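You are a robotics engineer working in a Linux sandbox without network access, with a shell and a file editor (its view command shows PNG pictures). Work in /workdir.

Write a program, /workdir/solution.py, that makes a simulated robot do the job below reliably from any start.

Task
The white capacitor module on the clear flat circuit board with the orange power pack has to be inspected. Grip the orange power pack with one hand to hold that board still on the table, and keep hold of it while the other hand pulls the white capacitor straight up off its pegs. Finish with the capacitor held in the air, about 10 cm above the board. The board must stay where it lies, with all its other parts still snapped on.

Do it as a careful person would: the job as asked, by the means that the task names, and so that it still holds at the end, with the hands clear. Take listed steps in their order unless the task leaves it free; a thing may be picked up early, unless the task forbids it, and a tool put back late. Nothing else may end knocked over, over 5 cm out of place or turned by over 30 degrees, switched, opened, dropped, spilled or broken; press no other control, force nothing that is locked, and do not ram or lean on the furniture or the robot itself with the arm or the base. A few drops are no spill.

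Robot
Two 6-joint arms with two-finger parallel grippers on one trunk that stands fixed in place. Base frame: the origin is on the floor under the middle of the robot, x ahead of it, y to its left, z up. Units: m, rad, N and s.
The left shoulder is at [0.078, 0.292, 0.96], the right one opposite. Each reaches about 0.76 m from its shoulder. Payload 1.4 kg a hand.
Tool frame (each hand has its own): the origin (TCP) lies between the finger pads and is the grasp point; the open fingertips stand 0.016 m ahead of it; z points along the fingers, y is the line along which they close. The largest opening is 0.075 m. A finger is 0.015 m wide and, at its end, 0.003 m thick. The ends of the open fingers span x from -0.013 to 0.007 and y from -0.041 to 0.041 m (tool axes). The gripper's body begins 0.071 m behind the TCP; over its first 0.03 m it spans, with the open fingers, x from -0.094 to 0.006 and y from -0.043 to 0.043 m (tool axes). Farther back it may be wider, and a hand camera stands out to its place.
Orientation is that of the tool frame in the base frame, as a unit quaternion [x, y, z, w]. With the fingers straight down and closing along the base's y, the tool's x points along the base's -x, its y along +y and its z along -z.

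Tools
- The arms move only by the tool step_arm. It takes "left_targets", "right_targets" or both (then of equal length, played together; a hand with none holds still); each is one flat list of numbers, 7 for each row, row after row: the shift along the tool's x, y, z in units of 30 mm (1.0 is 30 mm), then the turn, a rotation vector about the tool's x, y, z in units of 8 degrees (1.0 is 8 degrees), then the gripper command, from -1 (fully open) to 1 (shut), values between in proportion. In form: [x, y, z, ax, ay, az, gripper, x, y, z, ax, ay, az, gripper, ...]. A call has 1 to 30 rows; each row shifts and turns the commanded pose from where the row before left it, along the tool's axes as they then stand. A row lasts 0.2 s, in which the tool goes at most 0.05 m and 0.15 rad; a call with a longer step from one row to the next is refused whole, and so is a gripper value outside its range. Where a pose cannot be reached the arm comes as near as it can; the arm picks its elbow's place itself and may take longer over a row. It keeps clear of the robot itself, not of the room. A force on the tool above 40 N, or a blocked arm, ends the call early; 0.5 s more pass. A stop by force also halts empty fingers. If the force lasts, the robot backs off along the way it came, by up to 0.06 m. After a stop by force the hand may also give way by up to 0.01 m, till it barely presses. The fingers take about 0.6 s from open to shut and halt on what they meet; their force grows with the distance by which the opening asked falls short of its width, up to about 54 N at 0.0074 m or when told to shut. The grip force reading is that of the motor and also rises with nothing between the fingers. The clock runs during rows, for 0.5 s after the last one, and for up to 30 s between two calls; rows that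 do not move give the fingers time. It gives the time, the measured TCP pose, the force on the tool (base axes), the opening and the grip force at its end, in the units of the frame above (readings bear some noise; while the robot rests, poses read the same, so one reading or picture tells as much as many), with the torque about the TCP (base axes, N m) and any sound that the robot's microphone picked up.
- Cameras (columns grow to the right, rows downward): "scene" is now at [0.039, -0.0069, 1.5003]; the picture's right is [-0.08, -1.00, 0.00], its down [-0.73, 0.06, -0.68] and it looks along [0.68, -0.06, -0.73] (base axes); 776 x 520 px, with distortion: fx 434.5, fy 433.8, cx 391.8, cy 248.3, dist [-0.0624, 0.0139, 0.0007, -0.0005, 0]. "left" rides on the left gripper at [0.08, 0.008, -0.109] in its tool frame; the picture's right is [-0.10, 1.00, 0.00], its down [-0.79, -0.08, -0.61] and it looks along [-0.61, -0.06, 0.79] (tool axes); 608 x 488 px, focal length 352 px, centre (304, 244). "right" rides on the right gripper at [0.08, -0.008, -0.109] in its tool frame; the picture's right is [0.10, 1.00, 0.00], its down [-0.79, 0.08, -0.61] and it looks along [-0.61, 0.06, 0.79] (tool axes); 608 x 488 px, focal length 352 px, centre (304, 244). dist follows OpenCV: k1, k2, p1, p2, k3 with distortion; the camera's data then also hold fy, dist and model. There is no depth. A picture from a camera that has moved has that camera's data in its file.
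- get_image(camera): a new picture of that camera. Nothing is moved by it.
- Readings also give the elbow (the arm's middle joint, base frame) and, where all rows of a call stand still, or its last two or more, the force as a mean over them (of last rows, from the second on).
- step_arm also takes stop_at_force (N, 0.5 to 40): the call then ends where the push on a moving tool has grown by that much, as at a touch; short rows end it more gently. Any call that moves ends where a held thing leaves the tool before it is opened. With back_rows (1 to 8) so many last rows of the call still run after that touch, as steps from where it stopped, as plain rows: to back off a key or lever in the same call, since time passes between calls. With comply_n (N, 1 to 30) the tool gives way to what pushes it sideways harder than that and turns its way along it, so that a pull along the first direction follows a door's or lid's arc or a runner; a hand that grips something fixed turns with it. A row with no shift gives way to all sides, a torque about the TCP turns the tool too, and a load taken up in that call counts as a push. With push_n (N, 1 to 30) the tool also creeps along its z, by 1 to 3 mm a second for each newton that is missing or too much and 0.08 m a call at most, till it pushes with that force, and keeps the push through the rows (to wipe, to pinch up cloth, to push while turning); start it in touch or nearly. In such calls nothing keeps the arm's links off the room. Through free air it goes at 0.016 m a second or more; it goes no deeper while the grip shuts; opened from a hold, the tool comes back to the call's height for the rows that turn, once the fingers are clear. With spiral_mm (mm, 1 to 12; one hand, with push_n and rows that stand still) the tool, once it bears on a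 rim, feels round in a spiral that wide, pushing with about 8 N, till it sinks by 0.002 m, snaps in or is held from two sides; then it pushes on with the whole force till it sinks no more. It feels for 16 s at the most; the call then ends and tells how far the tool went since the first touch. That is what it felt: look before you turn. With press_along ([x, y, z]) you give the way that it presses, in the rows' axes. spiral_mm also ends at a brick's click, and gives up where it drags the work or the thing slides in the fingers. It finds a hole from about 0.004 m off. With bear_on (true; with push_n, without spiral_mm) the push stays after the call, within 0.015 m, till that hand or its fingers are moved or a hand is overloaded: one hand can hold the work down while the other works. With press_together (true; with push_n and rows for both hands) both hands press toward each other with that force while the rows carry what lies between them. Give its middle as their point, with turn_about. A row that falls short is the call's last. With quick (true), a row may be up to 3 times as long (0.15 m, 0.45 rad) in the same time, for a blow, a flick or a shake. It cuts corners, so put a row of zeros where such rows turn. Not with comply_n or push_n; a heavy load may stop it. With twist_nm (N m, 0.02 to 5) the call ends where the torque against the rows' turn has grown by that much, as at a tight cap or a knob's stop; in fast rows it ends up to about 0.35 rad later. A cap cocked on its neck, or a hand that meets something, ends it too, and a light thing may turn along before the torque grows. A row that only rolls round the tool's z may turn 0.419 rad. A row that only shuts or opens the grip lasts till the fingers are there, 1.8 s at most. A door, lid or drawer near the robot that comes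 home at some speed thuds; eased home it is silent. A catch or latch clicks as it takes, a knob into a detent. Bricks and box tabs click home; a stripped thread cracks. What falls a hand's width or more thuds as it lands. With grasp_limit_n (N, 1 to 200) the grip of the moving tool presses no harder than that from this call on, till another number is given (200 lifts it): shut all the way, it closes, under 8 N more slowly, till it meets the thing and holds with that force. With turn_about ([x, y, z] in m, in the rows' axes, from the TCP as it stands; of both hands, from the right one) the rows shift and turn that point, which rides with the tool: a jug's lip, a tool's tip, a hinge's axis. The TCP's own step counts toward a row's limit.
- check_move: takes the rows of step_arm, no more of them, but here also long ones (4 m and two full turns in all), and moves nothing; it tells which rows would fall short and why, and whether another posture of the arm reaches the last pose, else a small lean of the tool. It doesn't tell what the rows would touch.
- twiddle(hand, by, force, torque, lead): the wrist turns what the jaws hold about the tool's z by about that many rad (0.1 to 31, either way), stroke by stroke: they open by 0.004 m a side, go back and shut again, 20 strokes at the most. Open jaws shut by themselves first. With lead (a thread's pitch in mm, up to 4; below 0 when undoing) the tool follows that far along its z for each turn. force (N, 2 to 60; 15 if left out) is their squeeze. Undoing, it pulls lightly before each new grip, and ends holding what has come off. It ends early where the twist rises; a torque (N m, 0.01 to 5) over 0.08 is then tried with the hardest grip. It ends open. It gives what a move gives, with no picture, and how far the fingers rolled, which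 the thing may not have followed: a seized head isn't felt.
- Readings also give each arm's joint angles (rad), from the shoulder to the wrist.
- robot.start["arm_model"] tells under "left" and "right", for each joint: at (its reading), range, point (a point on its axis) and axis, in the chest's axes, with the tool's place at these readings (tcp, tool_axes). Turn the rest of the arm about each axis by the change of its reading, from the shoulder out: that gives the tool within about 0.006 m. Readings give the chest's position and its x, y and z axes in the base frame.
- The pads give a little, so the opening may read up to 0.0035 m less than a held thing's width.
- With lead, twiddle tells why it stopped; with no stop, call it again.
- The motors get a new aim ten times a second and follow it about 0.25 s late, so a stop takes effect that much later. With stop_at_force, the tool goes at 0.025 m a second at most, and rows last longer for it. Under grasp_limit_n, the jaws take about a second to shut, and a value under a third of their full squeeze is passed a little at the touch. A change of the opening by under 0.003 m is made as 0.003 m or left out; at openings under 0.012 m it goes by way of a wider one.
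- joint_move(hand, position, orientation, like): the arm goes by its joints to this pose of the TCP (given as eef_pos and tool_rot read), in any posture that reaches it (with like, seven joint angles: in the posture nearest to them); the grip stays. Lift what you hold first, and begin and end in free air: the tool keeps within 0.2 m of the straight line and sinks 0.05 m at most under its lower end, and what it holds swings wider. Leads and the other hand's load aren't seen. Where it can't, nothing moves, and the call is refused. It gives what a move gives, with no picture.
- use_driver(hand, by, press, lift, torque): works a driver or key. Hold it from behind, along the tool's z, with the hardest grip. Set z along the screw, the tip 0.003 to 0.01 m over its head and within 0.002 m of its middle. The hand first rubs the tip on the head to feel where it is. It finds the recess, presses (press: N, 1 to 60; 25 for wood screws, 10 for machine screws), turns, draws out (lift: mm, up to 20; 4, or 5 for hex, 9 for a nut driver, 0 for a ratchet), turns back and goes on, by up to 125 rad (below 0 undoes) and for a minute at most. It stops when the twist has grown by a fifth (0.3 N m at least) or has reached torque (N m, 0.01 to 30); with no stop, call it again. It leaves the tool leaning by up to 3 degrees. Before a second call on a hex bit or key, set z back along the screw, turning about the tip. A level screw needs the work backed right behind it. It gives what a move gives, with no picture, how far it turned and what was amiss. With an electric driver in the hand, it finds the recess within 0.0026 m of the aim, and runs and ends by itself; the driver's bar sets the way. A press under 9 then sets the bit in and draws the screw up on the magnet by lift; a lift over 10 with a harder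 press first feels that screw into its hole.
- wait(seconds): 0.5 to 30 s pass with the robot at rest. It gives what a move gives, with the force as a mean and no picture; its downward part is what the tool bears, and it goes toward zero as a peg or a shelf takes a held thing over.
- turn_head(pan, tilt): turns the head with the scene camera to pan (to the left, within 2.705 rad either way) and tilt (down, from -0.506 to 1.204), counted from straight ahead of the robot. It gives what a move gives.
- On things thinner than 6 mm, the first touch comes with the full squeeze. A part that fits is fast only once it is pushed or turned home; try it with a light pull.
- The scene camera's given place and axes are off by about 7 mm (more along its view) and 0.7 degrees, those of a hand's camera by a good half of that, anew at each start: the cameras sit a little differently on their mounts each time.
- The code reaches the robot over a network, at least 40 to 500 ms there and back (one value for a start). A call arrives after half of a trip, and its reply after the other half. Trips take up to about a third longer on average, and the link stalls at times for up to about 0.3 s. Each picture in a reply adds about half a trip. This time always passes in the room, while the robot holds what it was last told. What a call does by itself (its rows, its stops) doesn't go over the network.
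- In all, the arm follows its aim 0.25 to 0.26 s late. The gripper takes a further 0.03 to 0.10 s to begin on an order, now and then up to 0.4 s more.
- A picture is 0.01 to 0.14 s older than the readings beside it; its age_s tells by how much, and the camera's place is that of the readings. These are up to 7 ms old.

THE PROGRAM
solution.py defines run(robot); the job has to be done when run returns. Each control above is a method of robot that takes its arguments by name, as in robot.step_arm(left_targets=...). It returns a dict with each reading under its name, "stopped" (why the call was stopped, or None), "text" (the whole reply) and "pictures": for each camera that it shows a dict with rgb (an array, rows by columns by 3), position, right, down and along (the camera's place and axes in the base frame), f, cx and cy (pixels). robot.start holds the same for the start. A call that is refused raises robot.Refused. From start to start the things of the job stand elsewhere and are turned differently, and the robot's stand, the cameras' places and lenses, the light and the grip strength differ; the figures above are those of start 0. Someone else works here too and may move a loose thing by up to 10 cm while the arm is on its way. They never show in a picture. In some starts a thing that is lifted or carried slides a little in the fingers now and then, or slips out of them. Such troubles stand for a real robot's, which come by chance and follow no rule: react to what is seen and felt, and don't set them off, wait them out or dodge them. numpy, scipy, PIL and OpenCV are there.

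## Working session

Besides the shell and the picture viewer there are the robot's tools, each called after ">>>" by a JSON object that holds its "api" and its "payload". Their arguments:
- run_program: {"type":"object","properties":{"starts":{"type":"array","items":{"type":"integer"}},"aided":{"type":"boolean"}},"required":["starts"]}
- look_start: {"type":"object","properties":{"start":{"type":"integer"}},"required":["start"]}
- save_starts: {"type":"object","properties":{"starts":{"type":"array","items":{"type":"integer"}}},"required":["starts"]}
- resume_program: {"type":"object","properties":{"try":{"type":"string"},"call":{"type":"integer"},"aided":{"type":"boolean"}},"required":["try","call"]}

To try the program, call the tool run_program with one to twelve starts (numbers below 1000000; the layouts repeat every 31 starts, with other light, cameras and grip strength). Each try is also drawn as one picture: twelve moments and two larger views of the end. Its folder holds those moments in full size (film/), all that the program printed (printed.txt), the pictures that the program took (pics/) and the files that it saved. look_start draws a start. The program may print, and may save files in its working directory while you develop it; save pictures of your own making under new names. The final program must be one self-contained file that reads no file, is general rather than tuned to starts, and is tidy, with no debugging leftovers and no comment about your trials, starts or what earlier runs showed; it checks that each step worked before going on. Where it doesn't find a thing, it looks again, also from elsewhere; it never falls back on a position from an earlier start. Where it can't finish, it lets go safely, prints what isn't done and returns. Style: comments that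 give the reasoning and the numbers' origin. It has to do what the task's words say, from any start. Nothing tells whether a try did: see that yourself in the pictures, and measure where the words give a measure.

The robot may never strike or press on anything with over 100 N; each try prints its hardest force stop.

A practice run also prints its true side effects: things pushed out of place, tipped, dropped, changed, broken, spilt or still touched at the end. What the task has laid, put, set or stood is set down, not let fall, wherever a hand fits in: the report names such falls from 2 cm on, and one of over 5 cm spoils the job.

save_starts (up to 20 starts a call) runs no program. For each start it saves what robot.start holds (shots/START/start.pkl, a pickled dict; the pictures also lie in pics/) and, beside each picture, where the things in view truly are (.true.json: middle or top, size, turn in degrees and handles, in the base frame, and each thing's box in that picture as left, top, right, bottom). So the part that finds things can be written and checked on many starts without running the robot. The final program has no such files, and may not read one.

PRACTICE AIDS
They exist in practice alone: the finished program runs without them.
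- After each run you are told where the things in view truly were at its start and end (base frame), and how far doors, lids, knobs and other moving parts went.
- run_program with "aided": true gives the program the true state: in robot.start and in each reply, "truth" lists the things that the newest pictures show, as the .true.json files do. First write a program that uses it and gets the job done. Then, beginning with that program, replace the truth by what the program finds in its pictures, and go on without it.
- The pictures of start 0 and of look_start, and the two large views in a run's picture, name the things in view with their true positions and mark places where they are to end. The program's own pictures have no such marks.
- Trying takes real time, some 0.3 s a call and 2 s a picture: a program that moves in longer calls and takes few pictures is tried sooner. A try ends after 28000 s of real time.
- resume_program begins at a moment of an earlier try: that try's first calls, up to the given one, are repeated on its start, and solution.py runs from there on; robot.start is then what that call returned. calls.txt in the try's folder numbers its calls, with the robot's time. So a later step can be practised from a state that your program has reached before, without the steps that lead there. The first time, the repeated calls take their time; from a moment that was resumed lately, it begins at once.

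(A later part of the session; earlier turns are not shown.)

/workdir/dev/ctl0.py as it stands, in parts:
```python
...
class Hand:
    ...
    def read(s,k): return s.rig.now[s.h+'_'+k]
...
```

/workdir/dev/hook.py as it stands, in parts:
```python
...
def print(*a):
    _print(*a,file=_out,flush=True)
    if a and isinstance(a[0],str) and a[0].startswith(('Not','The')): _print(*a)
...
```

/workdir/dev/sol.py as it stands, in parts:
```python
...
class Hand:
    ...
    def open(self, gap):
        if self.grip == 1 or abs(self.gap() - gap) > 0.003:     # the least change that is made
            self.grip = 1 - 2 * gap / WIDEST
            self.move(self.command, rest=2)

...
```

```bash
cd /workdir && ls && ls dev | head -80 && wc -l dev/sol.py solution.py && cat dev/sol.py | sed -n 1,420p
```

```text
dev
m.png
m2.png
ov1.png
ov2.png
pics
runs
shots
solution.py
start0
tools_overview.py
trace.txt
base.py
closing.py
closing2.py
closing3.py
ctl0.py
e1.py
e10.py
e11.py
e12.py
e13.py
e14.py
e15.py
e16.py
e17.py
e18.py
e19.py
e2.py
e3.py
e4.py
e5.py
e6.py
e7.py
e8.py
e9.py
exp1.py
hook.py
lag.py
lg.py
m6.py
mkres.py
mont.py
mount.py
ori.py
packstat.py
packw.sh
pk.py
popstat.py
poses.pkl
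reach.py
s1.py
sol.py
sol_v1.py
sol_v2.py
sol_v3.py
sol_v4.py
sol_v5.py
summ.py
t1.py
t10.py
t11.py
t12.py
t13.py
t14.py
t15.py
t2.py
t3.py
t4.py
t5.py
t6.py
t7.py
t8.py
t9.py
touch.py
v146.png
vis0.py
  1048 dev/sol.py
  1036 solution.py
  2084 total
"""Hold a circuit board by its power pack and pull the capacitor module off it.

The board is found by matching a drawing of it to the pictures: first in the head camera, then in
each hand's own camera. The arms' readings are some millimetres and degrees off, so each hand
steers by its own view of the board and uses its readings only for the short steps between looks.

Places on the board are (u, v, w) in metres: u and v along its rows of pegs from its middle, with
the capacitor towards +v and the power pack towards -u and -v, and w up from the table.
"""
import re

import cv2
import numpy as np
from scipy.optimize import least_squares, minimize
from scipy.spatial.transform import Rotation


class GiveUp(Exception):
    """The job cannot be finished; the message says why."""


def turn(vector):
    """Rotation matrix of a rotation vector."""
    return cv2.Rodrigues(np.asarray(vector, float))[0]


def turn_vector(matrix):
    return Rotation.from_matrix(matrix).as_rotvec()


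def yawed(angle):
    return turn([0, 0, angle])


def tool_axes(lean, roll):
    """Tool axes in the board's frame: fingers down and closing along v.

    The wrist leans towards -u by `lean` degrees, and the +v finger is the lower by `roll` degrees.
    """
    return turn([-np.radians(roll), 0, 0]) @ turn([0, np.pi - np.radians(lean), 0])


# ---------------------------------------------------------------------------------------------
# What the board looks like. Sizes and colours are measured off pictures of the kit.

PITCH = 0.028                       # from peg to peg
SURFACE = 0.005                     # the board's top above the table
THICK = 0.0065                      # of a part; parts lie on the board (layer 1) or on others (2)
FOOT = {1: SURFACE, 2: 0.012}
PURPLE, ORANGE, GOLD = (95, 40, 88), (200, 120, 55), (215, 170, 100)
WHITE, STEEL, GREY = (205, 203, 195), (185, 185, 185), (135, 135, 142)
SAGE, SLATE, BLACK = (125, 135, 130), (50, 56, 56), (30, 28, 28)

# Colour, layer, first and last stud (in pitches), lower layer first so that the upper covers it.
CAPACITOR = (WHITE, 1, (-1, 3.5), (1, 3.5))
OTHER_PARTS = [
    (SLATE, 1, (-1, -0.5), (-1, 1.5)), (SLATE, 1, (2, -0.5), (2, 1.5)),
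    (SLATE, 1, (1, -3.5), (1, -1.5)), (SLATE, 1, (2, -3.5), (2, -1.5)),
    (ORANGE, 1, (0, -4.5), (2, -4.5)),
    (PURPLE, 1, (1, 2.5), (2, 2.5)), (PURPLE, 1, (0, 0.5), (1, 0.5)),
    (PURPLE, 1, (-2, -1.5), (0, -1.5)), (PURPLE, 1, (-2, -2.5), (-1, -2.5)),
    (PURPLE, 2, (1, 0.5), (1, 2.5)), (PURPLE, 2, (-1, -1.5), (-1, -0.5)),
    (PURPLE, 2, (2, -1.5), (2, -0.5)), (PURPLE, 2, (1, -3.5), (1, -2.5)),
    (PURPLE, 2, (2, -4.5), (2, -3.5)), (SAGE, 2, (-2, -4.5), (0, -4.5)),
]


def raised(outline, w):
    return np.c_[outline, np.full(len(outline), w)]


def box(u0, u1, v0, v1):
    return np.array([[u0, v0], [u1, v0], [u1, v1], [u0, v1]])


def disc(middle, radius, corners=12):
    angles = np.arange(corners) * 2 * np.pi / corners
    return middle + radius * np.c_[np.cos(angles), np.sin(angles)]


def axes_along(a, b):
    d = np.subtract(b, a) / np.linalg.norm(np.subtract(b, a))
    return np.array([d, [-d[1], d[0]]])


def bar(a, b, half, cut):
    """Outline of a strip that reaches `half` beyond the line from a to b, with cut corners."""
    flat = half - cut
    end = np.array([[flat, -half], [half, -flat], [half, flat], [flat, half]]) @ axes_along(a, b)
    return np.vstack([b + end, a - end])


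class Drawing:
    """Coloured faces in painting order, and the marks (studs, stripes) that are matched."""

    def __init__(self, parts):
        self.faces, self.marks = [], []
        top = SURFACE + THICK
        # The power pack: an L-shaped plate under the other parts, a tapered housing, a black plug.
        self.face(bar((-0.083, -0.126), (-0.056, -0.126), 0.0098, 0.004), top, ORANGE)
        self.face(bar((-0.056, -0.126), (-0.056, -0.098), 0.0098, 0.004), top, ORANGE)
        self.stud(np.array([-3, -4.5]) * PITCH, top)
        self.stud(np.array([-2, -3.5]) * PITCH, top)
        for part in parts:
            self.part(*part)
        self.solid(box(-0.092, -0.064, -0.1165, -0.0615), top,
                   box(-0.0895, -0.0675, -0.110, -0.065), 0.026, ORANGE, ORANGE)
        plug = np.array([-0.080, -0.077])
        self.solid(disc(plug, 0.0038), 0.027, disc(plug, 0.003), 0.054, BLACK, BLACK)
        self.marks = np.array(self.marks)
        self.corners = np.vstack([corners for corners, _ in self.faces])
        self.breaks = np.cumsum([len(corners) for corners, _ in self.faces])[:-1]

    def face(self, outline, w, colour):
        self.faces.append((raised(outline, w), colour))

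    def solid(self, foot, foot_w, top, top_w, side_colour, top_colour):
        low, high = raised(foot, foot_w), raised(top, top_w)
        for i in range(len(low)):
            self.faces.append((np.array([low[i - 1], low[i], high[i], high[i - 1]]), side_colour))
        self.faces.append((high, top_colour))

    def stud(self, middle, w):
        self.face(disc(middle, 0.0046), w + 0.0003, STEEL)
        self.solid(disc(middle, 0.002, 6), w, disc(middle, 0.002, 6), w + 0.003, STEEL, STEEL)
        self.marks.append([*middle, w])

    def part(self, colour, layer, first, last):
        a, b = np.array(first) * PITCH, np.array(last) * PITCH
        axes, w = axes_along(a, b), FOOT[layer] + THICK
        if colour == PURPLE:        # a link: a stud on every peg and three gold stripes between
            outline = bar(a, b, 0.0067, 0.0035)
            self.solid(outline, FOOT[layer], outline, w, PURPLE, PURPLE)
            studs = np.linspace(a, b, round(np.linalg.norm(b - a) / PITCH) + 1)
            for middle in (studs[1:] + studs[:-1]) / 2:
                self.marks.append([*middle, w])
                for x in (-0.0028, 0, 0.0028):
                    self.face(middle + box(x - 0.0006, x + 0.0006, -0.0042, 0.0042) @ axes, w, GOLD)
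        else:                       # a module: a pale rim, a line across near each end stud
            outline = bar(a, b, 0.011, 0.006)
            self.solid(outline, FOOT[layer], outline, w, GREY, WHITE)
            self.face(bar(a, b, 0.0098, 0.0053), w, colour)
            studs = [a, b]
            for x in (-0.0202, 0.0202):
                self.face((a + b) / 2 + box(x - 0.0004, x + 0.0004, -0.0075, 0.0075) @ axes, w,
                          BLACK if colour in (WHITE, ORANGE) else WHITE)
        for middle in studs:
            self.stud(middle, w)

    def room(self, point):
        """How far a place on the board is from the nearest part; below 0 on one."""
        return min(-cv2.pointPolygonTest(np.float32(corners[:, :2]), tuple(point[:2]), True)
                   for corners, _ in self.faces)

    def render(self, R, t, camera):
        """The picture that the camera would take; R, t take the board's frame to the camera's."""
        height, width = camera["rgb"].shape[:2]
        image = np.full((2 * height, 2 * width, 3), GREY, np.uint8)     # double size: smooth edges
        pixels = np.clip(project(self.corners, R, t, camera) * 2 + 0.5, -8000, 8000)
        polygons = np.split(np.round(pixels * 16).astype(np.int32), self.breaks)
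        for polygon, (_, colour) in zip(polygons, self.faces):
            if cv2.contourArea(polygon, True) < 0:                      # it faces the camera
                cv2.fillPoly(image, [polygon], colour, shift=4)
        return cv2.resize(image, (width, height), interpolation=cv2.INTER_AREA)


WHOLE_BOARD = Drawing([CAPACITOR] + OTHER_PARTS)
BARE_BOARD = Drawing(OTHER_PARTS)


# ---------------------------------------------------------------------------------------------
# Finding the board in a picture

def project(points, R, t, camera):
    seen = points @ R.T + t
    return seen[:, :2] / np.maximum(seen[:, 2:], 1e-3) * camera["f"] + [camera["cx"], camera["cy"]]


def undistorted(camera):
    if "dist" not in camera:
        return camera
    f, cx, cy = camera["f"], camera["cx"], camera["cy"]
    lens = np.array([[f, 0, cx], [0, camera["fy"], cy], [0, 0, 1]])
    ideal = np.array([[f, 0, cx], [0, f, cy], [0, 0, 1]])
    rgb = cv2.undistort(camera["rgb"], lens, np.array(camera["dist"]), None, ideal)
    return dict(camera, rgb=rgb)


def features(rgb):
    """Two colour ratios and the brightness, as logarithms, which light and cast only shift."""
    log = np.log(cv2.GaussianBlur(rgb.astype(np.float32), (0, 0), 0.8) + 12)
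    return np.dstack([log[..., 0] - log[..., 1], log[..., 2] - log[..., 1], 0.35 * log.mean(2)])


def peak_offset(before, peak, after):
    """Where a parabola through three samples has its top."""
    return (before - after) / (2 * (before - 2 * peak + after) - 1e-9)


def match_marks(drawing, seen, R, t, camera, reach):
    """Seek each mark within `reach` pixels of where it is drawn.

    Returns rows of (u, v, w, column, row, likeness), and how many marks lie in the picture.
    """
    drawn = features(drawing.render(R, t, camera))
    height, width = seen.shape[:2]
    radius = 0.009 if reach < 8 else 0.016      # studs are all alike: a wide search needs context
    found, in_view = [], 0
    for mark, pixel in zip(drawing.marks, project(drawing.marks, R, t, camera)):
        depth = (R @ mark + t)[2]
        r = int(np.clip(camera["f"] * radius / max(depth, 1e-3), 6, 36))
        x, y = np.round(pixel).astype(int)
        if depth < 0.03 or not (r <= x < width - r and r <= y < height - r):
            continue
        in_view += 1
        x0, y0 = max(x - r - reach, 0), max(y - r - reach, 0)
        likeness = cv2.matchTemplate(seen[y0:y + r + reach + 1, x0:x + r + reach + 1],
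                                     drawn[y - r:y + r + 1, x - r:x + r + 1], cv2.TM_CCOEFF_NORMED)
        _, best, _, (i, j) = cv2.minMaxLoc(likeness)
        if best > 0.5 and 0 < i < likeness.shape[1] - 1 and 0 < j < likeness.shape[0] - 1:
            shift = [x0 + i + r - x + peak_offset(*likeness[j, i - 1:i + 2]),
                     y0 + j + r - y + peak_offset(*likeness[j - 1:j + 2, i])]
            found.append([*mark, *(pixel + shift), best])
    return np.array(found).reshape(-1, 6), in_view


def fit_board(drawing, camera, R, t, tilt_doubt):
    """Improve a guess of the board's pose in the camera's frame.

    `tilt_doubt` (rad) tells how far the guessed tilt may be off. Returns how many marks agree with
    the pose, their share of those in view, and the pose.
    """
    seen, guess = features(camera["rgb"]), R
    doubt = np.array([tilt_doubt, tilt_doubt, 0.1])
    pose = np.r_[0, 0, 0, t]
    # A first guess may be about half a pitch off; farther than that the next stud would match.
    first = int(np.clip(camera["f"] * 0.6 * PITCH / np.linalg.norm(t), 6, 30))
    for reach in (first, first // 2 + 1, min(first, 6), 3, 3):
        found, in_view = match_marks(drawing, seen, R, t, camera, reach)
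        if len(found) < 5:
            return 0, 0.0, R, t

        def misfit(x, scale):
            off = project(found[:, :3], guess @ turn(x[:3]), x[3:], camera) - found[:, 3:5]
            return np.r_[(off * found[:, 5:] ** 2).ravel(), x[:3] / doubt * scale]

        for scale in (max(reach / 3, 0.6), max(reach / 12, 0.4)):   # wrong matches fade out
            pose = least_squares(misfit, pose, args=(scale,), loss="cauchy", f_scale=scale,
                                 x_scale=[1, 1, 1, 0.2, 0.2, 0.2]).x
        R, t = guess @ turn(pose[:3]), pose[3:]
    off = np.linalg.norm(project(found[:, :3], R, t, camera) - found[:, 3:5], axis=1)
    depths = (found[:, :3] @ R.T + t)[:, 2]
    # The drawing is good to 0.6 mm, and a match to about a pixel.
    agreeing = int((off < np.maximum(1.2, 0.0006 * camera["f"] / depths)).sum())
    if R[:, 2] @ guess[:, 2] < np.cos(0.2):     # twice the tilt that the readings can be off by
        return 0, 0.0, R, t
    return agreeing, agreeing / in_view, R, t


CELL = 0.004                        # grid of the plan view: a link is 3 cells wide


def contrast(plan, valid):
    """A plan view's detail of the parts' size, without the table's shade and glare."""
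    weight = np.dstack([valid.astype(np.float32)] * 3)

    def smooth(cells):
        return (cv2.GaussianBlur(plan * weight, (0, 0), cells)
                / (cv2.GaussianBlur(weight, (0, 0), cells) + 1e-3))

    return (smooth(0.9) - smooth(6)) * weight * np.float32([1, 1, 0.5])     # colour counts most


def plan_templates(size=80):
    """The board from straight above, every 6 degrees round; 80 cells cover all of its parts."""
    far = 10.0
    camera = {"rgb": np.zeros((2 * size, 2 * size)), "f": 2 * far / CELL,
              "cx": size - 0.5, "cy": size - 0.5}
    templates = []
    for yaw in np.radians(np.arange(0, 360, 6)):
        image = WHOLE_BOARD.render(np.diag([1, -1, -1]) @ yawed(yaw), [0, 0, far], camera)
        plan = cv2.resize(features(image), (size, size), interpolation=cv2.INTER_AREA)
        plan = contrast(plan, np.ones((size, size)))
        templates.append((yaw, plan / np.linalg.norm(plan)))
    return templates


TEMPLATES = plan_templates()


def likely_places(camera, axes, position, table_heights, count=3):
    """The likeliest (origin, yaw) of the board in all that the arms can reach of the table."""
    seen = features(camera["rgb"])
    height, width = seen.shape[:2]
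    xs, ys = 0.1 + np.arange(500) * CELL / 2, 0.7 - np.arange(700) * CELL / 2
    places = []
    for z in table_heights:
        grid = raised(np.stack(np.meshgrid(xs, ys), -1).reshape(-1, 2), z + FOOT[2])
        pixels = project(grid, axes.T, -axes.T @ position, camera)
        pixels = pixels.reshape(len(ys), len(xs), 2).astype(np.float32)
        valid = ((pixels > 0) & (pixels < [width - 1, height - 1])).all(2)
        plan = cv2.remap(seen, pixels, None, cv2.INTER_LINEAR, borderMode=cv2.BORDER_REPLICATE)
        plan = cv2.resize(plan, None, fx=0.5, fy=0.5, interpolation=cv2.INTER_AREA)
        plan = contrast(plan, valid[::2, ::2])
        # Even out the contrast, or the black and white arms would outweigh the board.
        plan /= np.sqrt(cv2.GaussianBlur((plan ** 2).sum(2), (0, 0), 8) + 0.03 ** 2)[..., None]
        scores = np.array([cv2.matchTemplate(plan, t, cv2.TM_CCORR) for _, t in TEMPLATES])
        half = len(TEMPLATES[0][1]) // 2
        for _ in range(count):
            k, row, column = np.unravel_index(scores.argmax(), scores.shape)
            origin = np.array([xs[2 * (column + half)], ys[2 * (row + half)], z])
            places.append((scores[k, row, column], origin, TEMPLATES[k][0]))
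            scores[:, max(row - 4, 0):row + 5, max(column - 4, 0):column + 5] = 0
    return [place[1:] for place in sorted(places, key=lambda place: -place[0])[:count]]


def locate_board(drawing, camera, axes, position, table_heights, tilt_doubt, guess=None):
    """The board's pose (R, t) in the frame of a camera with these axes and this place, or None.

    A guess (origin, yaw) is tried first; unless most marks bear it out, the table is searched.
    """
    def fit(origin, yaw):
        count, share, R, t = fit_board(drawing, camera, axes.T @ yawed(yaw),
                                       axes.T @ (origin - position), tilt_doubt)
        strayed = np.linalg.norm(position + axes @ t - origin) > 0.07
        return (0, 0.0, R, t) if strayed else (count, share, R, t)

    fits = [fit(*guess)] if guess else []
    if not fits or fits[0][1] < 0.55:
        fits += [fit(*place) for place in likely_places(camera, axes, position, table_heights)]
    count, share, R, t = max(fits, key=lambda fit: fit[0])
    # Chance, or another board of the kit, makes a handful of marks agree; fingers and glare hide
    # up to half of the true ones.
    return (R, t) if count >= 9 and share >= 0.25 else None


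def heading(R):
    """The yaw of a nearly level frame."""
    return np.arctan2(R[1, 0] - R[0, 1], R[0, 0] + R[1, 1])


# ---------------------------------------------------------------------------------------------
# Finding the capacitor after it has slipped out of the fingers

def lie_axes(lie):
    """The axes of a capacitor that lies so.

    A lie is the middle of its top (u, v, w), its swing about w, and its tilts about its own length
    and its own width.
    """
    return yawed(lie[3]) @ turn([lie[4], lie[5], 0])


class Lookalike:
    """The print on the capacitor as a camera saw it on its pegs, to know it again elsewhere.

    A view is (camera, R, t), with R, t taking the board's frame to the camera's.
    """
    SIZE = np.array([45, 15])       # in cells of 1 mm: up to the studs, whose shine comes and goes
    BORDER = 6                      # cells that the blur spoils

    def __init__(self, view, lie):
        self.pattern = self.detail(view, lie, self.SIZE)

    def detail(self, view, lie, size):
        """The fine lines in a rectangle that lies so."""
        camera, R, t = view
        xs, ys = ((np.arange(cells) - (cells - 1) / 2) * 0.001 for cells in size + 2 * self.BORDER)
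        grid = raised(np.stack(np.meshgrid(xs, ys), -1).reshape(-1, 2), 0)
        grid = lie[:3] + grid @ lie_axes(lie).T
        pixels = project(grid, R, t, camera).reshape(len(ys), len(xs), 2).astype(np.float32)
        grey = cv2.GaussianBlur(cv2.cvtColor(camera["rgb"], cv2.COLOR_RGB2GRAY), (0, 0), 0.6)
        plan = cv2.remap(np.log(grey + np.float32(12)), pixels, None, cv2.INTER_LINEAR,
                         borderMode=cv2.BORDER_REPLICATE)
        fine = cv2.GaussianBlur(plan, (0, 0), 0.6) - cv2.GaussianBlur(plan, (0, 0), 2)
        # Clipped to the print's own contrast, or the dark parts' edges would outweigh it.
        return np.clip(fine, -0.06, 0.06)[self.BORDER:-self.BORDER, self.BORDER:-self.BORDER]

    def best_near(self, view, lie, reach):
        """The best likeness within `reach` cells of a lie, and the lie that has it."""
        plan = self.detail(view, lie, self.SIZE + 2 * reach)
        likeness = cv2.matchTemplate(plan, self.pattern, cv2.TM_CCOEFF_NORMED)
        _, best, _, cell = cv2.minMaxLoc(likeness)
        shift = lie_axes(lie) @ np.r_[np.subtract(cell, reach) * 0.001, 0]
        return best, lie + np.r_[shift, 0, 0, 0]

    def refine(self, view, lie):
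        def unlikeness(x):
            # One picture hardly tells a lower place from a tilt, so the usual height is preferred.
            return 0.01 * ((x[2] - FOOT[2]) / 0.005) ** 2 - self.best_near(view, x, 0)[0]

        simplex = lie + np.vstack([np.diag([0.001, 0.001, 0.003, 0.05, 0.3, 0.2]), np.zeros(6)])
        fit = minimize(unlikeness, lie, method="Nelder-Mead",
                       options={"initial_simplex": simplex, "maxfev": 600})
        return -fit.fun, fit.x

    def find(self, view, near):
        """How the capacitor lies, if within 13 cm of a place; else None."""
        # The pattern is so small that one height serves from the table up to the top of a part.
        rough = [self.best_near(view, np.r_[near[:2], FOOT[2], swing, 0, 0], 130)
                 for swing in np.radians(np.arange(0, 360, 4))]
        rough.sort(key=lambda match: -match[0])
        fine = [self.refine(view, lie) for _, lie in rough[:8]]
        likeness, lie = max(fine, key=lambda match: match[0])
        return lie if likeness > 0.65 else None     # the print scores about 0.9, all else under 0.5


# ---------------------------------------------------------------------------------------------
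# The arms

# The corner of the fingertips on the camera's side, in the tool's frame. It is their lowest point
# when the hand leans, and it is this point that is steered.
TIP = np.array([0.0055, 0, 0.016])
WIDEST = 0.075
# How far the tool's tilt is in doubt (rad): as read, and shortly after a look has corrected it.
FIRST_TILT, LATER_TILT = 0.1, 0.01


def camera_place(grey, camera, axes, nominal, gap):
    """Where a hand's camera truly sits on its tool, told by the open fingertips; or None.
```

```bash
cd /workdir && cat dev/sol.py | sed -n 420,1048p
```

```text
    """Where a hand's camera truly sits on its tool, told by the open fingertips; or None.

    The mount is off by up to 2 cm along the view, far more than the grips allow.
    """
    zoom, corners = 4, []

    def pixel(point, place):
        return project((point - place)[None], axes.T, 0, camera)[0]

    for side in (-1, 1):
        x0, y0 = (pixel(TIP + [0, side * gap / 2, 0], nominal) - [45, 35]).astype(int)
        window = cv2.GaussianBlur(grey, (0, 0), 0.7)[y0:y0 + 100, x0:x0 + 90]
        window = cv2.resize(window, None, fx=zoom, fy=zoom, interpolation=cv2.INTER_LINEAR)
        dark, light = np.percentile(window[-30 * zoom:], 15), np.median(window[10 * zoom:45 * zoom])
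        if light < 1.8 * dark + 10:
            return None
        brush = cv2.getStructuringElement(cv2.MORPH_ELLIPSE, (3 * zoom + 1, 3 * zoom + 1))
        mask = cv2.morphologyEx(np.uint8(window < (dark + light) / 2), cv2.MORPH_OPEN, brush)
        labels = cv2.connectedComponents(mask)[1]
        # The finger is the dark shape that comes in from below.
        finger = labels == np.bincount(labels[-1], minlength=2)[1:].argmax() + 1
        top = finger.any(1).argmax()
        if top == 0 or top + 13 * zoom > len(finger):
            return None
        rows = [np.flatnonzero(row) for row in finger[top + 8 * zoom:top + 13 * zoom]]
        if not 13 < np.mean([len(row) for row in rows]) / zoom < 20:    # merged with a dark part
            return None
        inner = np.mean([row[-1] + 1 if side < 0 else row[0] for row in rows])
        corners.append((side, x0 + inner / zoom - 0.5, y0 + top / zoom - 0.5))

    def misfit(place):
        # The top of the shape is the tip's corner; its inner edge, 10 pixels lower, is the tip's
        # end 5 mm farther along.
        return np.ravel([(pixel(TIP + [0, side * (gap / 2 + 0.001), 0], place)[1] - row,
                          pixel(TIP + [-0.005, side * gap / 2, 0], place)[0] - column)
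                         for side, column, row in corners])

    fit = least_squares(misfit, nominal, x_scale=1e-3)
    return fit.x if np.abs(fit.fun).max() < 2 else None


class Kinematics:
    """An arm's joints, to tell how easily it reaches a pose."""
    ELBOW, STRAIGHTEST = 2, 0.25    # the robot straightens its elbow no further than this (rad)
    # Room wanted before each joint's end (rad). Most for the elbow: near full stretch the soft arm
    # sags and jumps by centimetres.
    ROOM = np.array([0.4, 0.4, 0.55, 0.4, 0.4, 0.4])

    def __init__(self, start, side):
        model = start["arm_model"][side]
        moving = [i for i, (low, high) in enumerate(model["range"]) if high > low]
        chest, origin = np.array(start["chest axes"]).T, np.array(start["chest position"])
        self.rest = np.array(model["at"])[moving]
        self.low, self.high = np.array(model["range"])[moving].T
        self.low[self.ELBOW] = self.STRAIGHTEST
        self.points = np.array(model["point"])[moving] @ chest.T + origin
        self.axes = np.array(model["axis"])[moving] @ chest.T
        self.tcp, self.tool = chest @ model["tcp"] + origin, chest @ np.array(model["tool_axes"]).T

    def pose(self, angles):
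        p, R = self.tcp, self.tool
        for point, axis, angle in list(zip(self.points, self.axes, angles - self.rest))[::-1]:
            M = turn(axis * angle)
            p, R = M @ (p - point) + point, M @ R
        return p, R

    def ease(self, p, R):
        """The share of the wanted room that the joints have at this pose.

        For a pose out of reach it is negative, and tells the metres that are missing.
        """
        def misfit(angles):
            q, S = self.pose(angles)
            return np.r_[q - p, 0.2 * turn_vector(S @ R.T)]

        first = np.clip(self.rest, self.low + 0.01, self.high - 0.01)
        fit = least_squares(misfit, first, bounds=(self.low, self.high), xtol=1e-5)
        miss = np.linalg.norm(fit.fun)
        room = np.minimum(fit.x - self.low, self.high - fit.x)
        return -miss if miss > 0.001 else (room / self.ROOM).min()


class Link:
    """The robot and its latest readings."""

    def __init__(self, robot):
        self.robot, self.now = robot, robot.start
        self.unsnapped = 0          # parts heard coming off their snaps, less those going back on

    def call(self, name, **arguments):
        try:
            reply = getattr(self.robot, name)(**arguments)
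        except self.robot.Refused as refusal:
            raise GiveUp(f"the robot refused {name}: {refusal}") from refusal
        for line in reply["text"].splitlines():
            if line.startswith("heard"):
                self.unsnapped += line.count("pop") - line.count("snap")
        if "left_eef_pos" in reply:
            self.now = reply
        return reply

    def picture(self, camera):
        return undistorted(self.call("get_image", camera=camera)["pictures"][camera])

    def move(self, goals, step=0.03, rest=0, **options):
        """Send hands ({hand: pose}) straight to these poses, `step` a row, then rest some rows.

        Returns whether the move ran to its end.
        """
        def targets(paths):
            return {hand.side + "_targets": hand.rows(path) for hand, path in paths.items()}

        count = min(max(hand.rows_needed(*goal, step) for hand, goal in goals.items()), 30 - rest)
        paths = {hand: hand.path(*goal, count) for hand, goal in goals.items()}
        # Every gentle push rests on knowing the commanded pose, and a row out of reach would leave
        # it unknown. So the move ends before such a row.
        verdict = self.call("check_move", **targets(paths))["text"]
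        end = min(map(int, re.findall(r"fall short: row (\d+)", verdict)), default=count + 1)
        rest = max(rest, 1) if end == 1 else rest
        paths = {hand: path[:end] + [path[end - 1]] * rest for hand, path in paths.items()}
        reply = self.call("step_arm", **targets(paths), **options)
        stopped = reply["stopped"] or "out of reach" in reply["text"]
        for hand, path in paths.items():
            hand.command = hand.pose() if stopped else path[-1]
        return end > count and not stopped


class Hand:
    """One hand, with its own idea of where the board lies in terms of its readings."""

    def __init__(self, link, side, roll=0):
        self.link, self.side = link, side
        self.arm = Kinematics(link.robot.start, side)
        self.home = self.command = self.pose()
        self.grip = -1.0
        self.origin, self.yaw = None, None      # the board's
        self.view = None                        # the last picture, with the board's pose in it
        self.sag = np.eye(3)                    # turns the tool's axes as read into the true ones
        self.lean, self.roll = None, roll       # degrees, as in tool_axes
        self.swing = 0.0                        # rad about the vertical, from closing along v
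        camera = link.now["pictures"].get(side) or link.picture(side)
        p, R = self.pose()
        self.camera_axes = R.T @ np.c_[camera["right"], camera["down"], camera["along"]]
        self.given_place, self.camera_place = R.T @ (camera["position"] - p), None
        self.brightest = camera["rgb"].mean(2).astype(np.float32)

    def pose(self):
        now = self.link.now
        return (np.array(now[self.side + "_eef_pos"]),
                Rotation.from_quat(now[self.side + "_tool_rot"]).as_matrix())

    def gap(self):
        return self.link.now[self.side + "_finger_gap"]

    def holds(self, gaps):
        """Whether the fingers are shut on something of this width."""
        return self.grip == 1 and gaps[0] < self.gap() < gaps[1]

    def tip(self):
        """Where the fingertips are on the board."""
        p, R = self.pose()
        return yawed(self.yaw).T @ (p - self.origin + self.sag @ R @ TIP)

    def is_at(self, tip, tolerance):
        """Whether the fingertips are within `tolerance` of a place: across, along the grip, up."""
        return bool((np.abs((self.tip() - tip) @ yawed(self.swing)) < tolerance).all())

    def goal(self, tip, lean=None):
        """The readings that put the fingertips at this place on the board."""
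        R = yawed(self.yaw + self.swing) @ tool_axes(lean or self.lean, self.roll)
        return self.origin + yawed(self.yaw) @ tip - R @ TIP, self.sag.T @ R

    def plan_lean(self, *tips):
        """Lean the hand as little as lets it reach these places with room in every joint.

        Beyond 40 degrees the camera would come down on the things on the table.
        """
        ease = {}
        for lean in range(14, 41, 2):
            ease[lean] = min(self.arm.ease(*self.goal(tip, lean)) for tip in tips)
            if ease[lean] >= 1:
                break
        self.lean = max(ease, key=ease.get)
        if ease[self.lean] < -0.02:             # more than the board's place can be in doubt
            raise GiveUp(f"the board lies beyond the {self.side} arm's reach")

    def rows_needed(self, p, R, step):
        p0, R0 = self.command
        angle = np.linalg.norm(turn_vector(R0.T @ R))
        return int(np.ceil(max(np.linalg.norm(p - p0) / step, angle / 0.12, 1)))   # 0.15 allowed

    def path(self, p, R, count):
        """The poses on the straight way from the present command to this pose, ends included."""
        p0, R0 = self.command
        twist = turn_vector(R0.T @ R)
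        return [(p0 + k * (p - p0), R0 @ turn(k * twist)) for k in np.linspace(0, 1, count + 1)]

    def rows(self, path):
        """A path as step_arm takes it: steps along the tool's axes, of 30 mm and 8 degrees."""
        rows = []
        for (p, R), (q, S) in zip(path, path[1:]):
            rows += [*(R.T @ (q - p) / 0.03), *(np.degrees(turn_vector(R.T @ S)) / 8), self.grip]
        return [float(number) for number in rows]

    def move(self, goal, **options):
        return self.link.move({self: goal}, **options)

    def shift(self, rise, **options):
        return self.move((self.command[0] + [0, 0, rise], self.command[1]), **options)

    def lag(self):
        """How far the hand stands above its command."""
        return self.pose()[0][2] - self.command[0][2]

    def steady(self):
        """Command the pose that the hand has: a joint left on the verge of slipping creeps on."""
        self.move(self.pose(), step=0.004)

    def bear(self, depth, floor=np.inf):
        """Command the fingertips `depth` below where they are, or below `floor` if that is lower.

        Friction takes up the first 7 mm; each millimetre beyond presses with a third of a newton.
        """
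        self.shift(self.lag() + min(floor - self.tip()[2], 0) - depth, step=0.002)

    def rise(self, height, step):
        """Go straight up after having come down.

        Each joint trails its command by its own friction, and the slackest would set off first and
        pull the hand sideways. So the command first goes as far above the hand as it was below.
        """
        (p, R), (commanded, axes) = self.pose(), self.command
        return (self.move((2 * p - commanded, R @ axes.T @ R), step=0.004)
                and self.shift(height, step=step))

    def settle(self, tip, tolerance, step=0.01, tries=6):
        """Bring the fingertips within `tolerance` of a place on the board.

        Friction holds the joints short of their command, so the command is moved on by what is
        still missing; by less of it in later tries, since a joint that breaks loose overshoots.
        A height that will do is left alone: an overshoot there is the worst, and slow to undo.
        """
        p, R = self.goal(tip)
        for gain in [1, 1] + [0.7] * (tries - 2):
            if self.is_at(tip, tolerance):
                return True
            at, axes = self.pose()
            missing, twist = p - at, turn(gain * turn_vector(R @ axes.T))
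            missing[2] *= not self.is_at(tip, np.add(tolerance, [np.inf, np.inf, 0]))
            near = np.linalg.norm(missing) < 0.008
            moved = self.move((self.command[0] + gain * missing, twist @ self.command[1]),
                              step=0.002 if near else step, rest=1)
            # Friction and sag account for a lag of about 0.01 m; twice that is an obstacle.
            if not moved or np.linalg.norm(self.command[0] - self.pose()[0]) > 0.022:
                return False
        return self.is_at(tip, tolerance)

    def open(self, gap):
        if self.grip == 1 or abs(self.gap() - gap) > 0.003:     # the least change that is made
            self.grip = 1 - 2 * gap / WIDEST
            self.move(self.command, rest=2)

    def release(self):
        """Open by 4 mm a side, and stop bearing down in the same row.

        Any sooner, and the shut fingers would ride up sloping walls; later, the hand would sink.
        """
        self.grip = 1 - 2 * min(self.gap() + 0.008, WIDEST) / WIDEST
        self.shift(max(self.lag() - 0.002, 0), step=0.02, rest=3)

    def squeeze(self, *forces):
        """Shut with each force in turn. Weak fingers centre the soft arm without shoving."""
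        for force in forces:
            rest, self.grip = (3 if self.grip == 1 else 8), 1.0
            self.move(self.command, rest=rest, grasp_limit_n=force)

    def calibrate(self):
        """Find the camera's true place from the open fingers; False if they don't stand out."""
        camera = self.link.picture(self.side)
        # The fingers stay put in the picture while the background moves, so the brightest value
        # of each pixel so far shows them dark on a clean ground.
        self.brightest = np.maximum(self.brightest, camera["rgb"].mean(2).astype(np.float32))
        self.camera_place = camera_place(self.brightest, camera, self.camera_axes,
                                         self.given_place, self.gap())
        return self.camera_place is not None

    def look(self, drawing=WHOLE_BOARD, tilt_doubt=FIRST_TILT):
        """Take the board's place from a new picture; False if the board isn't in it."""
        camera = self.link.picture(self.side)
        # The arm creeps on after a move, so its readings are taken from the picture's own data.
        read = np.c_[camera["right"], camera["down"], camera["along"]] @ self.camera_axes.T
        p = camera["position"] - read @ self.given_place
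        self.link.now = {**self.link.now, self.side + "_eef_pos": p,
                         self.side + "_tool_rot": Rotation.from_matrix(read).as_quat()}
        read = self.pose()[1]
        true = self.sag @ read
        found = locate_board(drawing, camera, true @ self.camera_axes, p + true @ self.camera_place,
                             [self.origin[2]], tilt_doubt, (self.origin, self.yaw))
        if found is None:
            return False
        R, t = found
        self.view = (camera, R, t)
        tool = R.T @ self.camera_axes.T                     # the tool's axes and place on the board
        tcp = -R.T @ t - tool @ self.camera_place
        # The board lies level, so whatever tilt it seems to have is the arm's error.
< truncated lines 306-321 >
...ACK_ROLL = 8
PACK_OPENING = 0.064                # housing 0.055 long; any wider and a finger meets its stud
PACK_GAP = (0.045, 0.058)           # what the housing reads between the fingers, from top to foot
DEEP_GAP = 0.048                    # any less, and the higher finger has only the top edge

# The capacitor is taken across its middle, between its two snaps, with the tips on the board.
ON_PEGS = np.array([0, 3.5 * PITCH, SURFACE + THICK, 0, 0, 0])      # as in lie_axes
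CAP_OPENING = 0.036                 # module 0.022 wide; the next pegs stand 0.028 from its middle
CAP_WIDTH, CAP_GAP = 0.022, (0.017, 0.026)
LIFT = np.array([0, 0, 0.10])
HOVER = np.array([-0.015, 0, 0.085])    # above the lead's arch (0.065), and a wide view
# Off the board's two ends, which are 0.14 from its middle, and well above all things on the table.
ASIDE = {"right": np.array([-0.12, -0.21, 0.12]), "left": np.array([-0.04, 0.21, 0.12])}


def above(place, height):
    return np.array([place[0], place[1], height])


def capacitor_grip(lie):
    """Where the fingertips' corner goes to take a capacitor that lies so, and the hand's swing.

    That is 4 mm short of its middle, to centre the pads, and 1.5 mm above its lowest edge.
    """
    swing, tilt = (lie[3] + np.pi / 2) % np.pi - np.pi / 2, lie[4]
    middle = lie[:3] + lie_axes(lie) @ [0, 0, -THICK / 2]
    down = (THICK * np.cos(tilt) + CAP_WIDTH * abs(np.sin(tilt))) / 2
    return middle + yawed(swing) @ [-0.004, 0, 0.0015 - down], swing


def roomy_places(place, swing):
    """Places along a loose capacitor; first the ones near `place` with no part under a finger."""
    fingers = [(x, y, 0) for x in (0, 0.007, 0.014) for y in (-0.02, -0.014, 0.014, 0.02)]

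    def room(along):
        points = place + np.add(fingers, [along, 0, 0]) @ yawed(swing).T
        return min(0.004, *map(BARE_BOARD.room, points))        # the steering's error and to spare

    alongs = sorted((0, -0.007, 0.007, -0.014, 0.014, -0.021, 0.021), key=room, reverse=True)
    return [place + yawed(swing) @ [along, 0, 0] for along in alongs]


CAP, _ = capacitor_grip(ON_PEGS)


class Job:
    def __init__(self, robot):
        self.link = Link(robot)
        self.holder, self.puller = Hand(self.link, "right", PACK_ROLL), Hand(self.link, "left")
        self.hands = (self.holder, self.puller)
        self.lookalike = None
        self.taken_from = CAP
        self.held_at = None                     # the board's origin, as the free hand saw it held

    def find_board(self):
        """Find the board with the head camera; if need be look again, with the arms aside."""
        for view in (None, (0, 0.9), (0.5, 0.9), (-0.5, 0.9), (0, 0.6), (0, 1.15)):
            if view:
                self.link.move({hand: (np.array([0.25, y, hand.home[0][2]]), hand.home[1])
                                for hand, y in ((self.holder, -0.35), (self.puller, 0.35))})
                self.link.call("turn_head", pan=view[0], tilt=view[1])
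            camera = self.link.picture("scene")
            axes = np.c_[camera["right"], camera["down"], camera["along"]]
            # Any table that the arms can work on; the fit tells its height by the board's size.
            found = locate_board(WHOLE_BOARD, camera, axes, camera["position"],
                                 np.arange(0.68, 0.93, 0.04), tilt_doubt=0.03)
            if found:
                for hand in self.hands:
                    hand.origin = camera["position"] + axes @ found[1]
                    hand.yaw = heading(axes @ found[0])
                return
        raise GiveUp("the board with the orange power pack is nowhere to be seen")

    def calibrate(self):
        """Stop beside the board, where each camera sees its fingertips against the bare table."""
        waiting = self.hands
        for offset in ([0, 0, 0], [0.02, 0.04, 0.02], [0, -0.04, 0.04], [0.02, 0.08, 0],
                       [0, -0.08, 0.06]):
            goals = {}
            for hand in waiting:
                outwards = np.sign(ASIDE[hand.side][1])
                place = ASIDE[hand.side] + np.multiply(offset, [1, outwards, 1])
                hand.plan_lean(place)
                goals[hand] = hand.goal(place)
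            self.link.move(goals)
            waiting = [hand for hand in waiting if not hand.calibrate()]
            if not waiting:
                return
        raise GiveUp("a hand's camera does not show its fingertips")

    def hover(self):
        """Bring both hands over their parts, following the board if it has been moved."""
        for _ in range(5):
            self.holder.plan_lean(PACK, PACK + HOVER)
            self.puller.plan_lean(CAP, CAP + LIFT)
            self.link.move({self.holder: self.holder.goal(PACK + HOVER),
                            self.puller: self.puller.goal(CAP + HOVER)}, rest=2)
            seeing = [hand for hand in self.hands if hand.look()]
            if not seeing:
                self.find_board()
                continue
            for hand in self.hands:
                if hand not in seeing:
                    hand.origin, hand.yaw = seeing[0].origin, seeing[0].yaw
            if len(seeing) == 2 and self.holder.is_at(PACK + HOVER, 0.025):
                self.holder.plan_lean(PACK, above(PACK, 0.055))
                self.puller.plan_lean(CAP, CAP + LIFT)
                return
        raise GiveUp("the hands' cameras get no steady view of the board")

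    def descend(self, hand, place, opening, tolerance, looking=True):
        """Lower the open fingers round a part, looking twice on the way."""
        if not hand.move(hand.goal(above(place, 0.055)), step=0.01, rest=2):
            return False
        for height, slack in ((0.055, 0.006), (0.032, 0.003)):
            hand.settle(above(place, height), [2 * slack, slack, 2 * slack], step=0.005, tries=3)
            # Between two looks the readings drift by a few millimetres; more means the board moved.
            before = hand.tip()
            if looking and not (hand.look(tilt_doubt=LATER_TILT) and hand.is_at(before, 0.01)):
                return False
            if not hand.is_at(above(place, height), 4 * slack):
                return False
            hand.open(opening)
        return hand.settle(place, tolerance, step=0.004, tries=8)

    def back_off(self, hand):
        """Open a little and rise clear of the parts."""
        if hand.grip == 1:
            hand.release()
        if hand.tip()[2] < 0.04:
            hand.rise(0.03, step=0.005)
        clear = above(hand.tip(), 0.1) + [HOVER[0], 0, 0]
        hand.plan_lean(clear)
        hand.move(hand.goal(clear), step=0.01)

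    def hold_pack(self):
        hand, place, unsnapped = self.holder, PACK, self.link.unsnapped
        for _ in range(7):
            self.hover()
            deep = False
            arrived = self.descend(hand, place, PACK_OPENING, [0.003, 0.0015, 0.003])
            if arrived:
                # Moving jaws shake the joints loose, and the hand then makes for its command. So
                # that goes just below the aim, as the sloping walls push the fingers up.
                hand.bear(hand.tip()[2] - place[2] + 0.003)
            if hand.tip()[2] < PACK_FLOOR:
                place = place + [0, 0, 0.0015]
            elif arrived:
                hand.squeeze(10)
                # The housing tapers, so the opening tells how far down the fingers truly are.
                deep = hand.holds((DEEP_GAP, PACK_GAP[1]))
                if deep:
                    # 3 N downwards pin the board to the table; a light grip spares the snaps.
                    hand.bear(0.016)
                    hand.squeeze(15)
                elif hand.gap() <= DEEP_GAP:
                    place = place - [0, 0, 0.0015]
            if self.link.unsnapped > unsnapped:
                raise GiveUp("the power pack has come off its snaps, so it cannot hold the board")
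            if deep and hand.holds(PACK_GAP) and hand.is_at(place, 0.008):
                return
            self.back_off(hand)
        raise GiveUp("the power pack could not be gripped")

    def release_pack(self):
        if self.holder.grip == 1:
            self.back_off(self.holder)

    def reach_seated(self):
        """With the board held, bring the other hand's pads against the capacitor on its pegs."""
        hand = self.puller
        if not self.holder.holds(PACK_GAP):
            self.release_pack()
            self.hold_pack()
        if not hand.look():
            return False
        if not self.lookalike:
            self.lookalike, self.held_at = Lookalike(hand.view, ON_PEGS), hand.origin
        hand.plan_lean(CAP, CAP + LIFT)
        # Both pads touch before either presses, and only the upper half of its sides at first:
        # pads that are slightly askew have less leverage there to tip it off its weak snaps.
        place = CAP + [0, 0, 0.002]
        if not self.descend(hand, place, CAP_OPENING, [0.003, 0.001, 0.0035]):
            return False
        hand.bear(0.006, place[2])              # so that the hand does not rise as the pads touch
        hand.open(CAP_WIDTH)
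        return True

    def reach_loose(self, place, swing):
        """Bring the open fingers round a capacitor that has fallen."""
        hand, holder = self.puller, self.holder
        if place[1] < 0.04:                     # so near the pack that the hands would meet
            self.release_pack()
            holder.plan_lean(ASIDE[holder.side])
            holder.move(holder.goal(ASIDE[holder.side]))
        hand.swing = swing
        hand.plan_lean(place, place + LIFT)
        # Its height is known to 4 mm only, so the fingers stop that much short. The board may be
        # out of sight here; the readings serve, as the fingers draw a loose part to their middle.
        return self.descend(hand, place + [0, 0, 0.004], CAP_OPENING, [0.003, 0.002, 0.003],
                            looking=False)

    def grip_capacitor(self, lie, choice):
        """Shut the free hand on the capacitor; False if that fails."""
        hand = self.puller
        place, swing = capacitor_grip(lie)
        seated = np.linalg.norm(place - CAP) < 0.003 and abs(swing) < 0.05
        place = CAP if seated else roomy_places(place, swing)[choice]
        if not (self.reach_seated() if seated else self.reach_loose(place, swing)):
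            return False
        hand.bear(0.0135, place[2])             # the tips go down to what it lies on, with 2 N
        hand.squeeze(6, 20, 200)                # in the end the full grip: the part is thin
        if seated and (hand.tip()[2] > CAP[2] + 0.0025 or not self.holder.holds(PACK_GAP)):
            return False                        # only its top edge is held, or the board is free
        return hand.holds(CAP_GAP) and hand.is_at(place, 0.008)

    def find_capacitor(self):
        """Look for the capacitor from several sides. The camera sees ahead of the fingers."""
        hand = self.puller
        hand.swing = 0.0
        hand.open(WIDEST)
        for offset in ([-0.03, 0, 0], [-0.02, 0.06, 0.03], [-0.08, 0, 0], [-0.04, -0.03, 0.05],
                       [0.03, 0.02, 0.02]):
            place = CAP + HOVER + offset
            hand.plan_lean(place)
            hand.move(hand.goal(place), step=0.02, rest=2)
            lie = self.lookalike.find(hand.view, CAP + offset) if hand.look(BARE_BOARD) else None
            if lie is not None:
                return lie
        raise GiveUp("the capacitor slipped out of the fingers and is nowhere to be seen")

    def lift(self):
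        """Pull the capacitor straight up to its height; False if it doesn't come along."""
        hand = self.puller
        self.taken_from = hand.tip()
        hand.rise(0.02, step=0.003)
        # The tips are now 20 mm above the board, unless the board has come up with them.
        if hand.holds(CAP_GAP) and hand.look(BARE_BOARD, LATER_TILT):
            if hand.tip()[2] < self.taken_from[2] + 0.008:
                hand.shift(-0.04, step=0.003)   # down again by that, and by twice the lag
                return False
        height = SURFACE + LIFT[2]
        for place in (self.taken_from, CAP):    # if picked up elsewhere, it goes back over its pegs
            if not hand.holds(CAP_GAP):
                return False
            hand.settle(above(place, height), [0.006, 0.006, 0.004])
            hand.look(BARE_BOARD, LATER_TILT)
            if hand.swing:
                hand.swing = 0.0
                hand.plan_lean(CAP + LIFT)
        return hand.holds(CAP_GAP) and hand.is_at(above(CAP, height), [0.03, 0.03, 0.012])

    def release_capacitor(self):
        """Set down what the hand holds where it was taken from, and go clear."""
        hand = self.puller
        if hand.holds(CAP_GAP) and hand.tip()[2] > self.taken_from[2] + 0.005:
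            hand.settle(self.taken_from + [0, 0, 0.02], 0.003)
            hand.settle(self.taken_from, 0.003, step=0.003, tries=3)
        self.back_off(hand)

    def take_capacitor(self):
        """Pull the capacitor off and hold it up; if it slips out, find it and pick it up again."""
        lie = ON_PEGS
        for choice in (0, 0, 1, 2, 0, 1, 2, 3):
            if self.grip_capacitor(lie, choice) and self.lift():
                self.puller.steady()
                self.release_pack()
                if self.puller.holds(CAP_GAP):
                    return
            self.release_capacitor()
            if self.lookalike:
                lie = self.find_capacitor()
        raise GiveUp("the capacitor could not be gripped and lifted")

    def faults(self):
        """What else has gone wrong by the end, as far as it can be seen or heard."""
        if self.link.unsnapped > 1:
            yield "another part was heard coming off its snaps, too"
        if self.puller.look(BARE_BOARD, LATER_TILT):
            shift = np.linalg.norm((self.puller.origin - self.held_at)[:2])
            if shift > 0.01:                    # looks from different poses differ by half of that
                yield f"the board has shifted by {shift * 1000:.0f} mm"

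    def let_go(self):
        """Leave everything lying and both hands clear of the board."""
        if self.puller.view:
            self.release_capacitor()
        if self.holder.view:
            self.back_off(self.holder)


def run(robot):
    job = Job(robot)
    try:
        job.find_board()
        job.calibrate()
        job.hold_pack()
        job.take_capacitor()
        faults = list(job.faults())
    except GiveUp as reason:
        print(f"Not done: the capacitor is not held up for inspection, because {reason}.")
        try:
            job.let_go()
        except GiveUp as trouble:
            print(f"The hands could not be taken clear: {trouble}.")
    else:
        for fault in faults:
            print(f"Not done: {fault}.")
        print("The capacitor is held 10 cm above the board.")
```

```bash
cd /workdir && cp dev/sol.py solution.py && python -c "import ast;ast.parse(open('solution.py').read());print('ok')" && md5sum solution.py dev/sol.py && python -m pyflakes solution.py 2>&1 | head
```

```text
ok
fe308739997182299665f3bb139083a0  solution.py
fe308739997182299665f3bb139083a0  dev/sol.py
python3.13: No module named pyflakes
```

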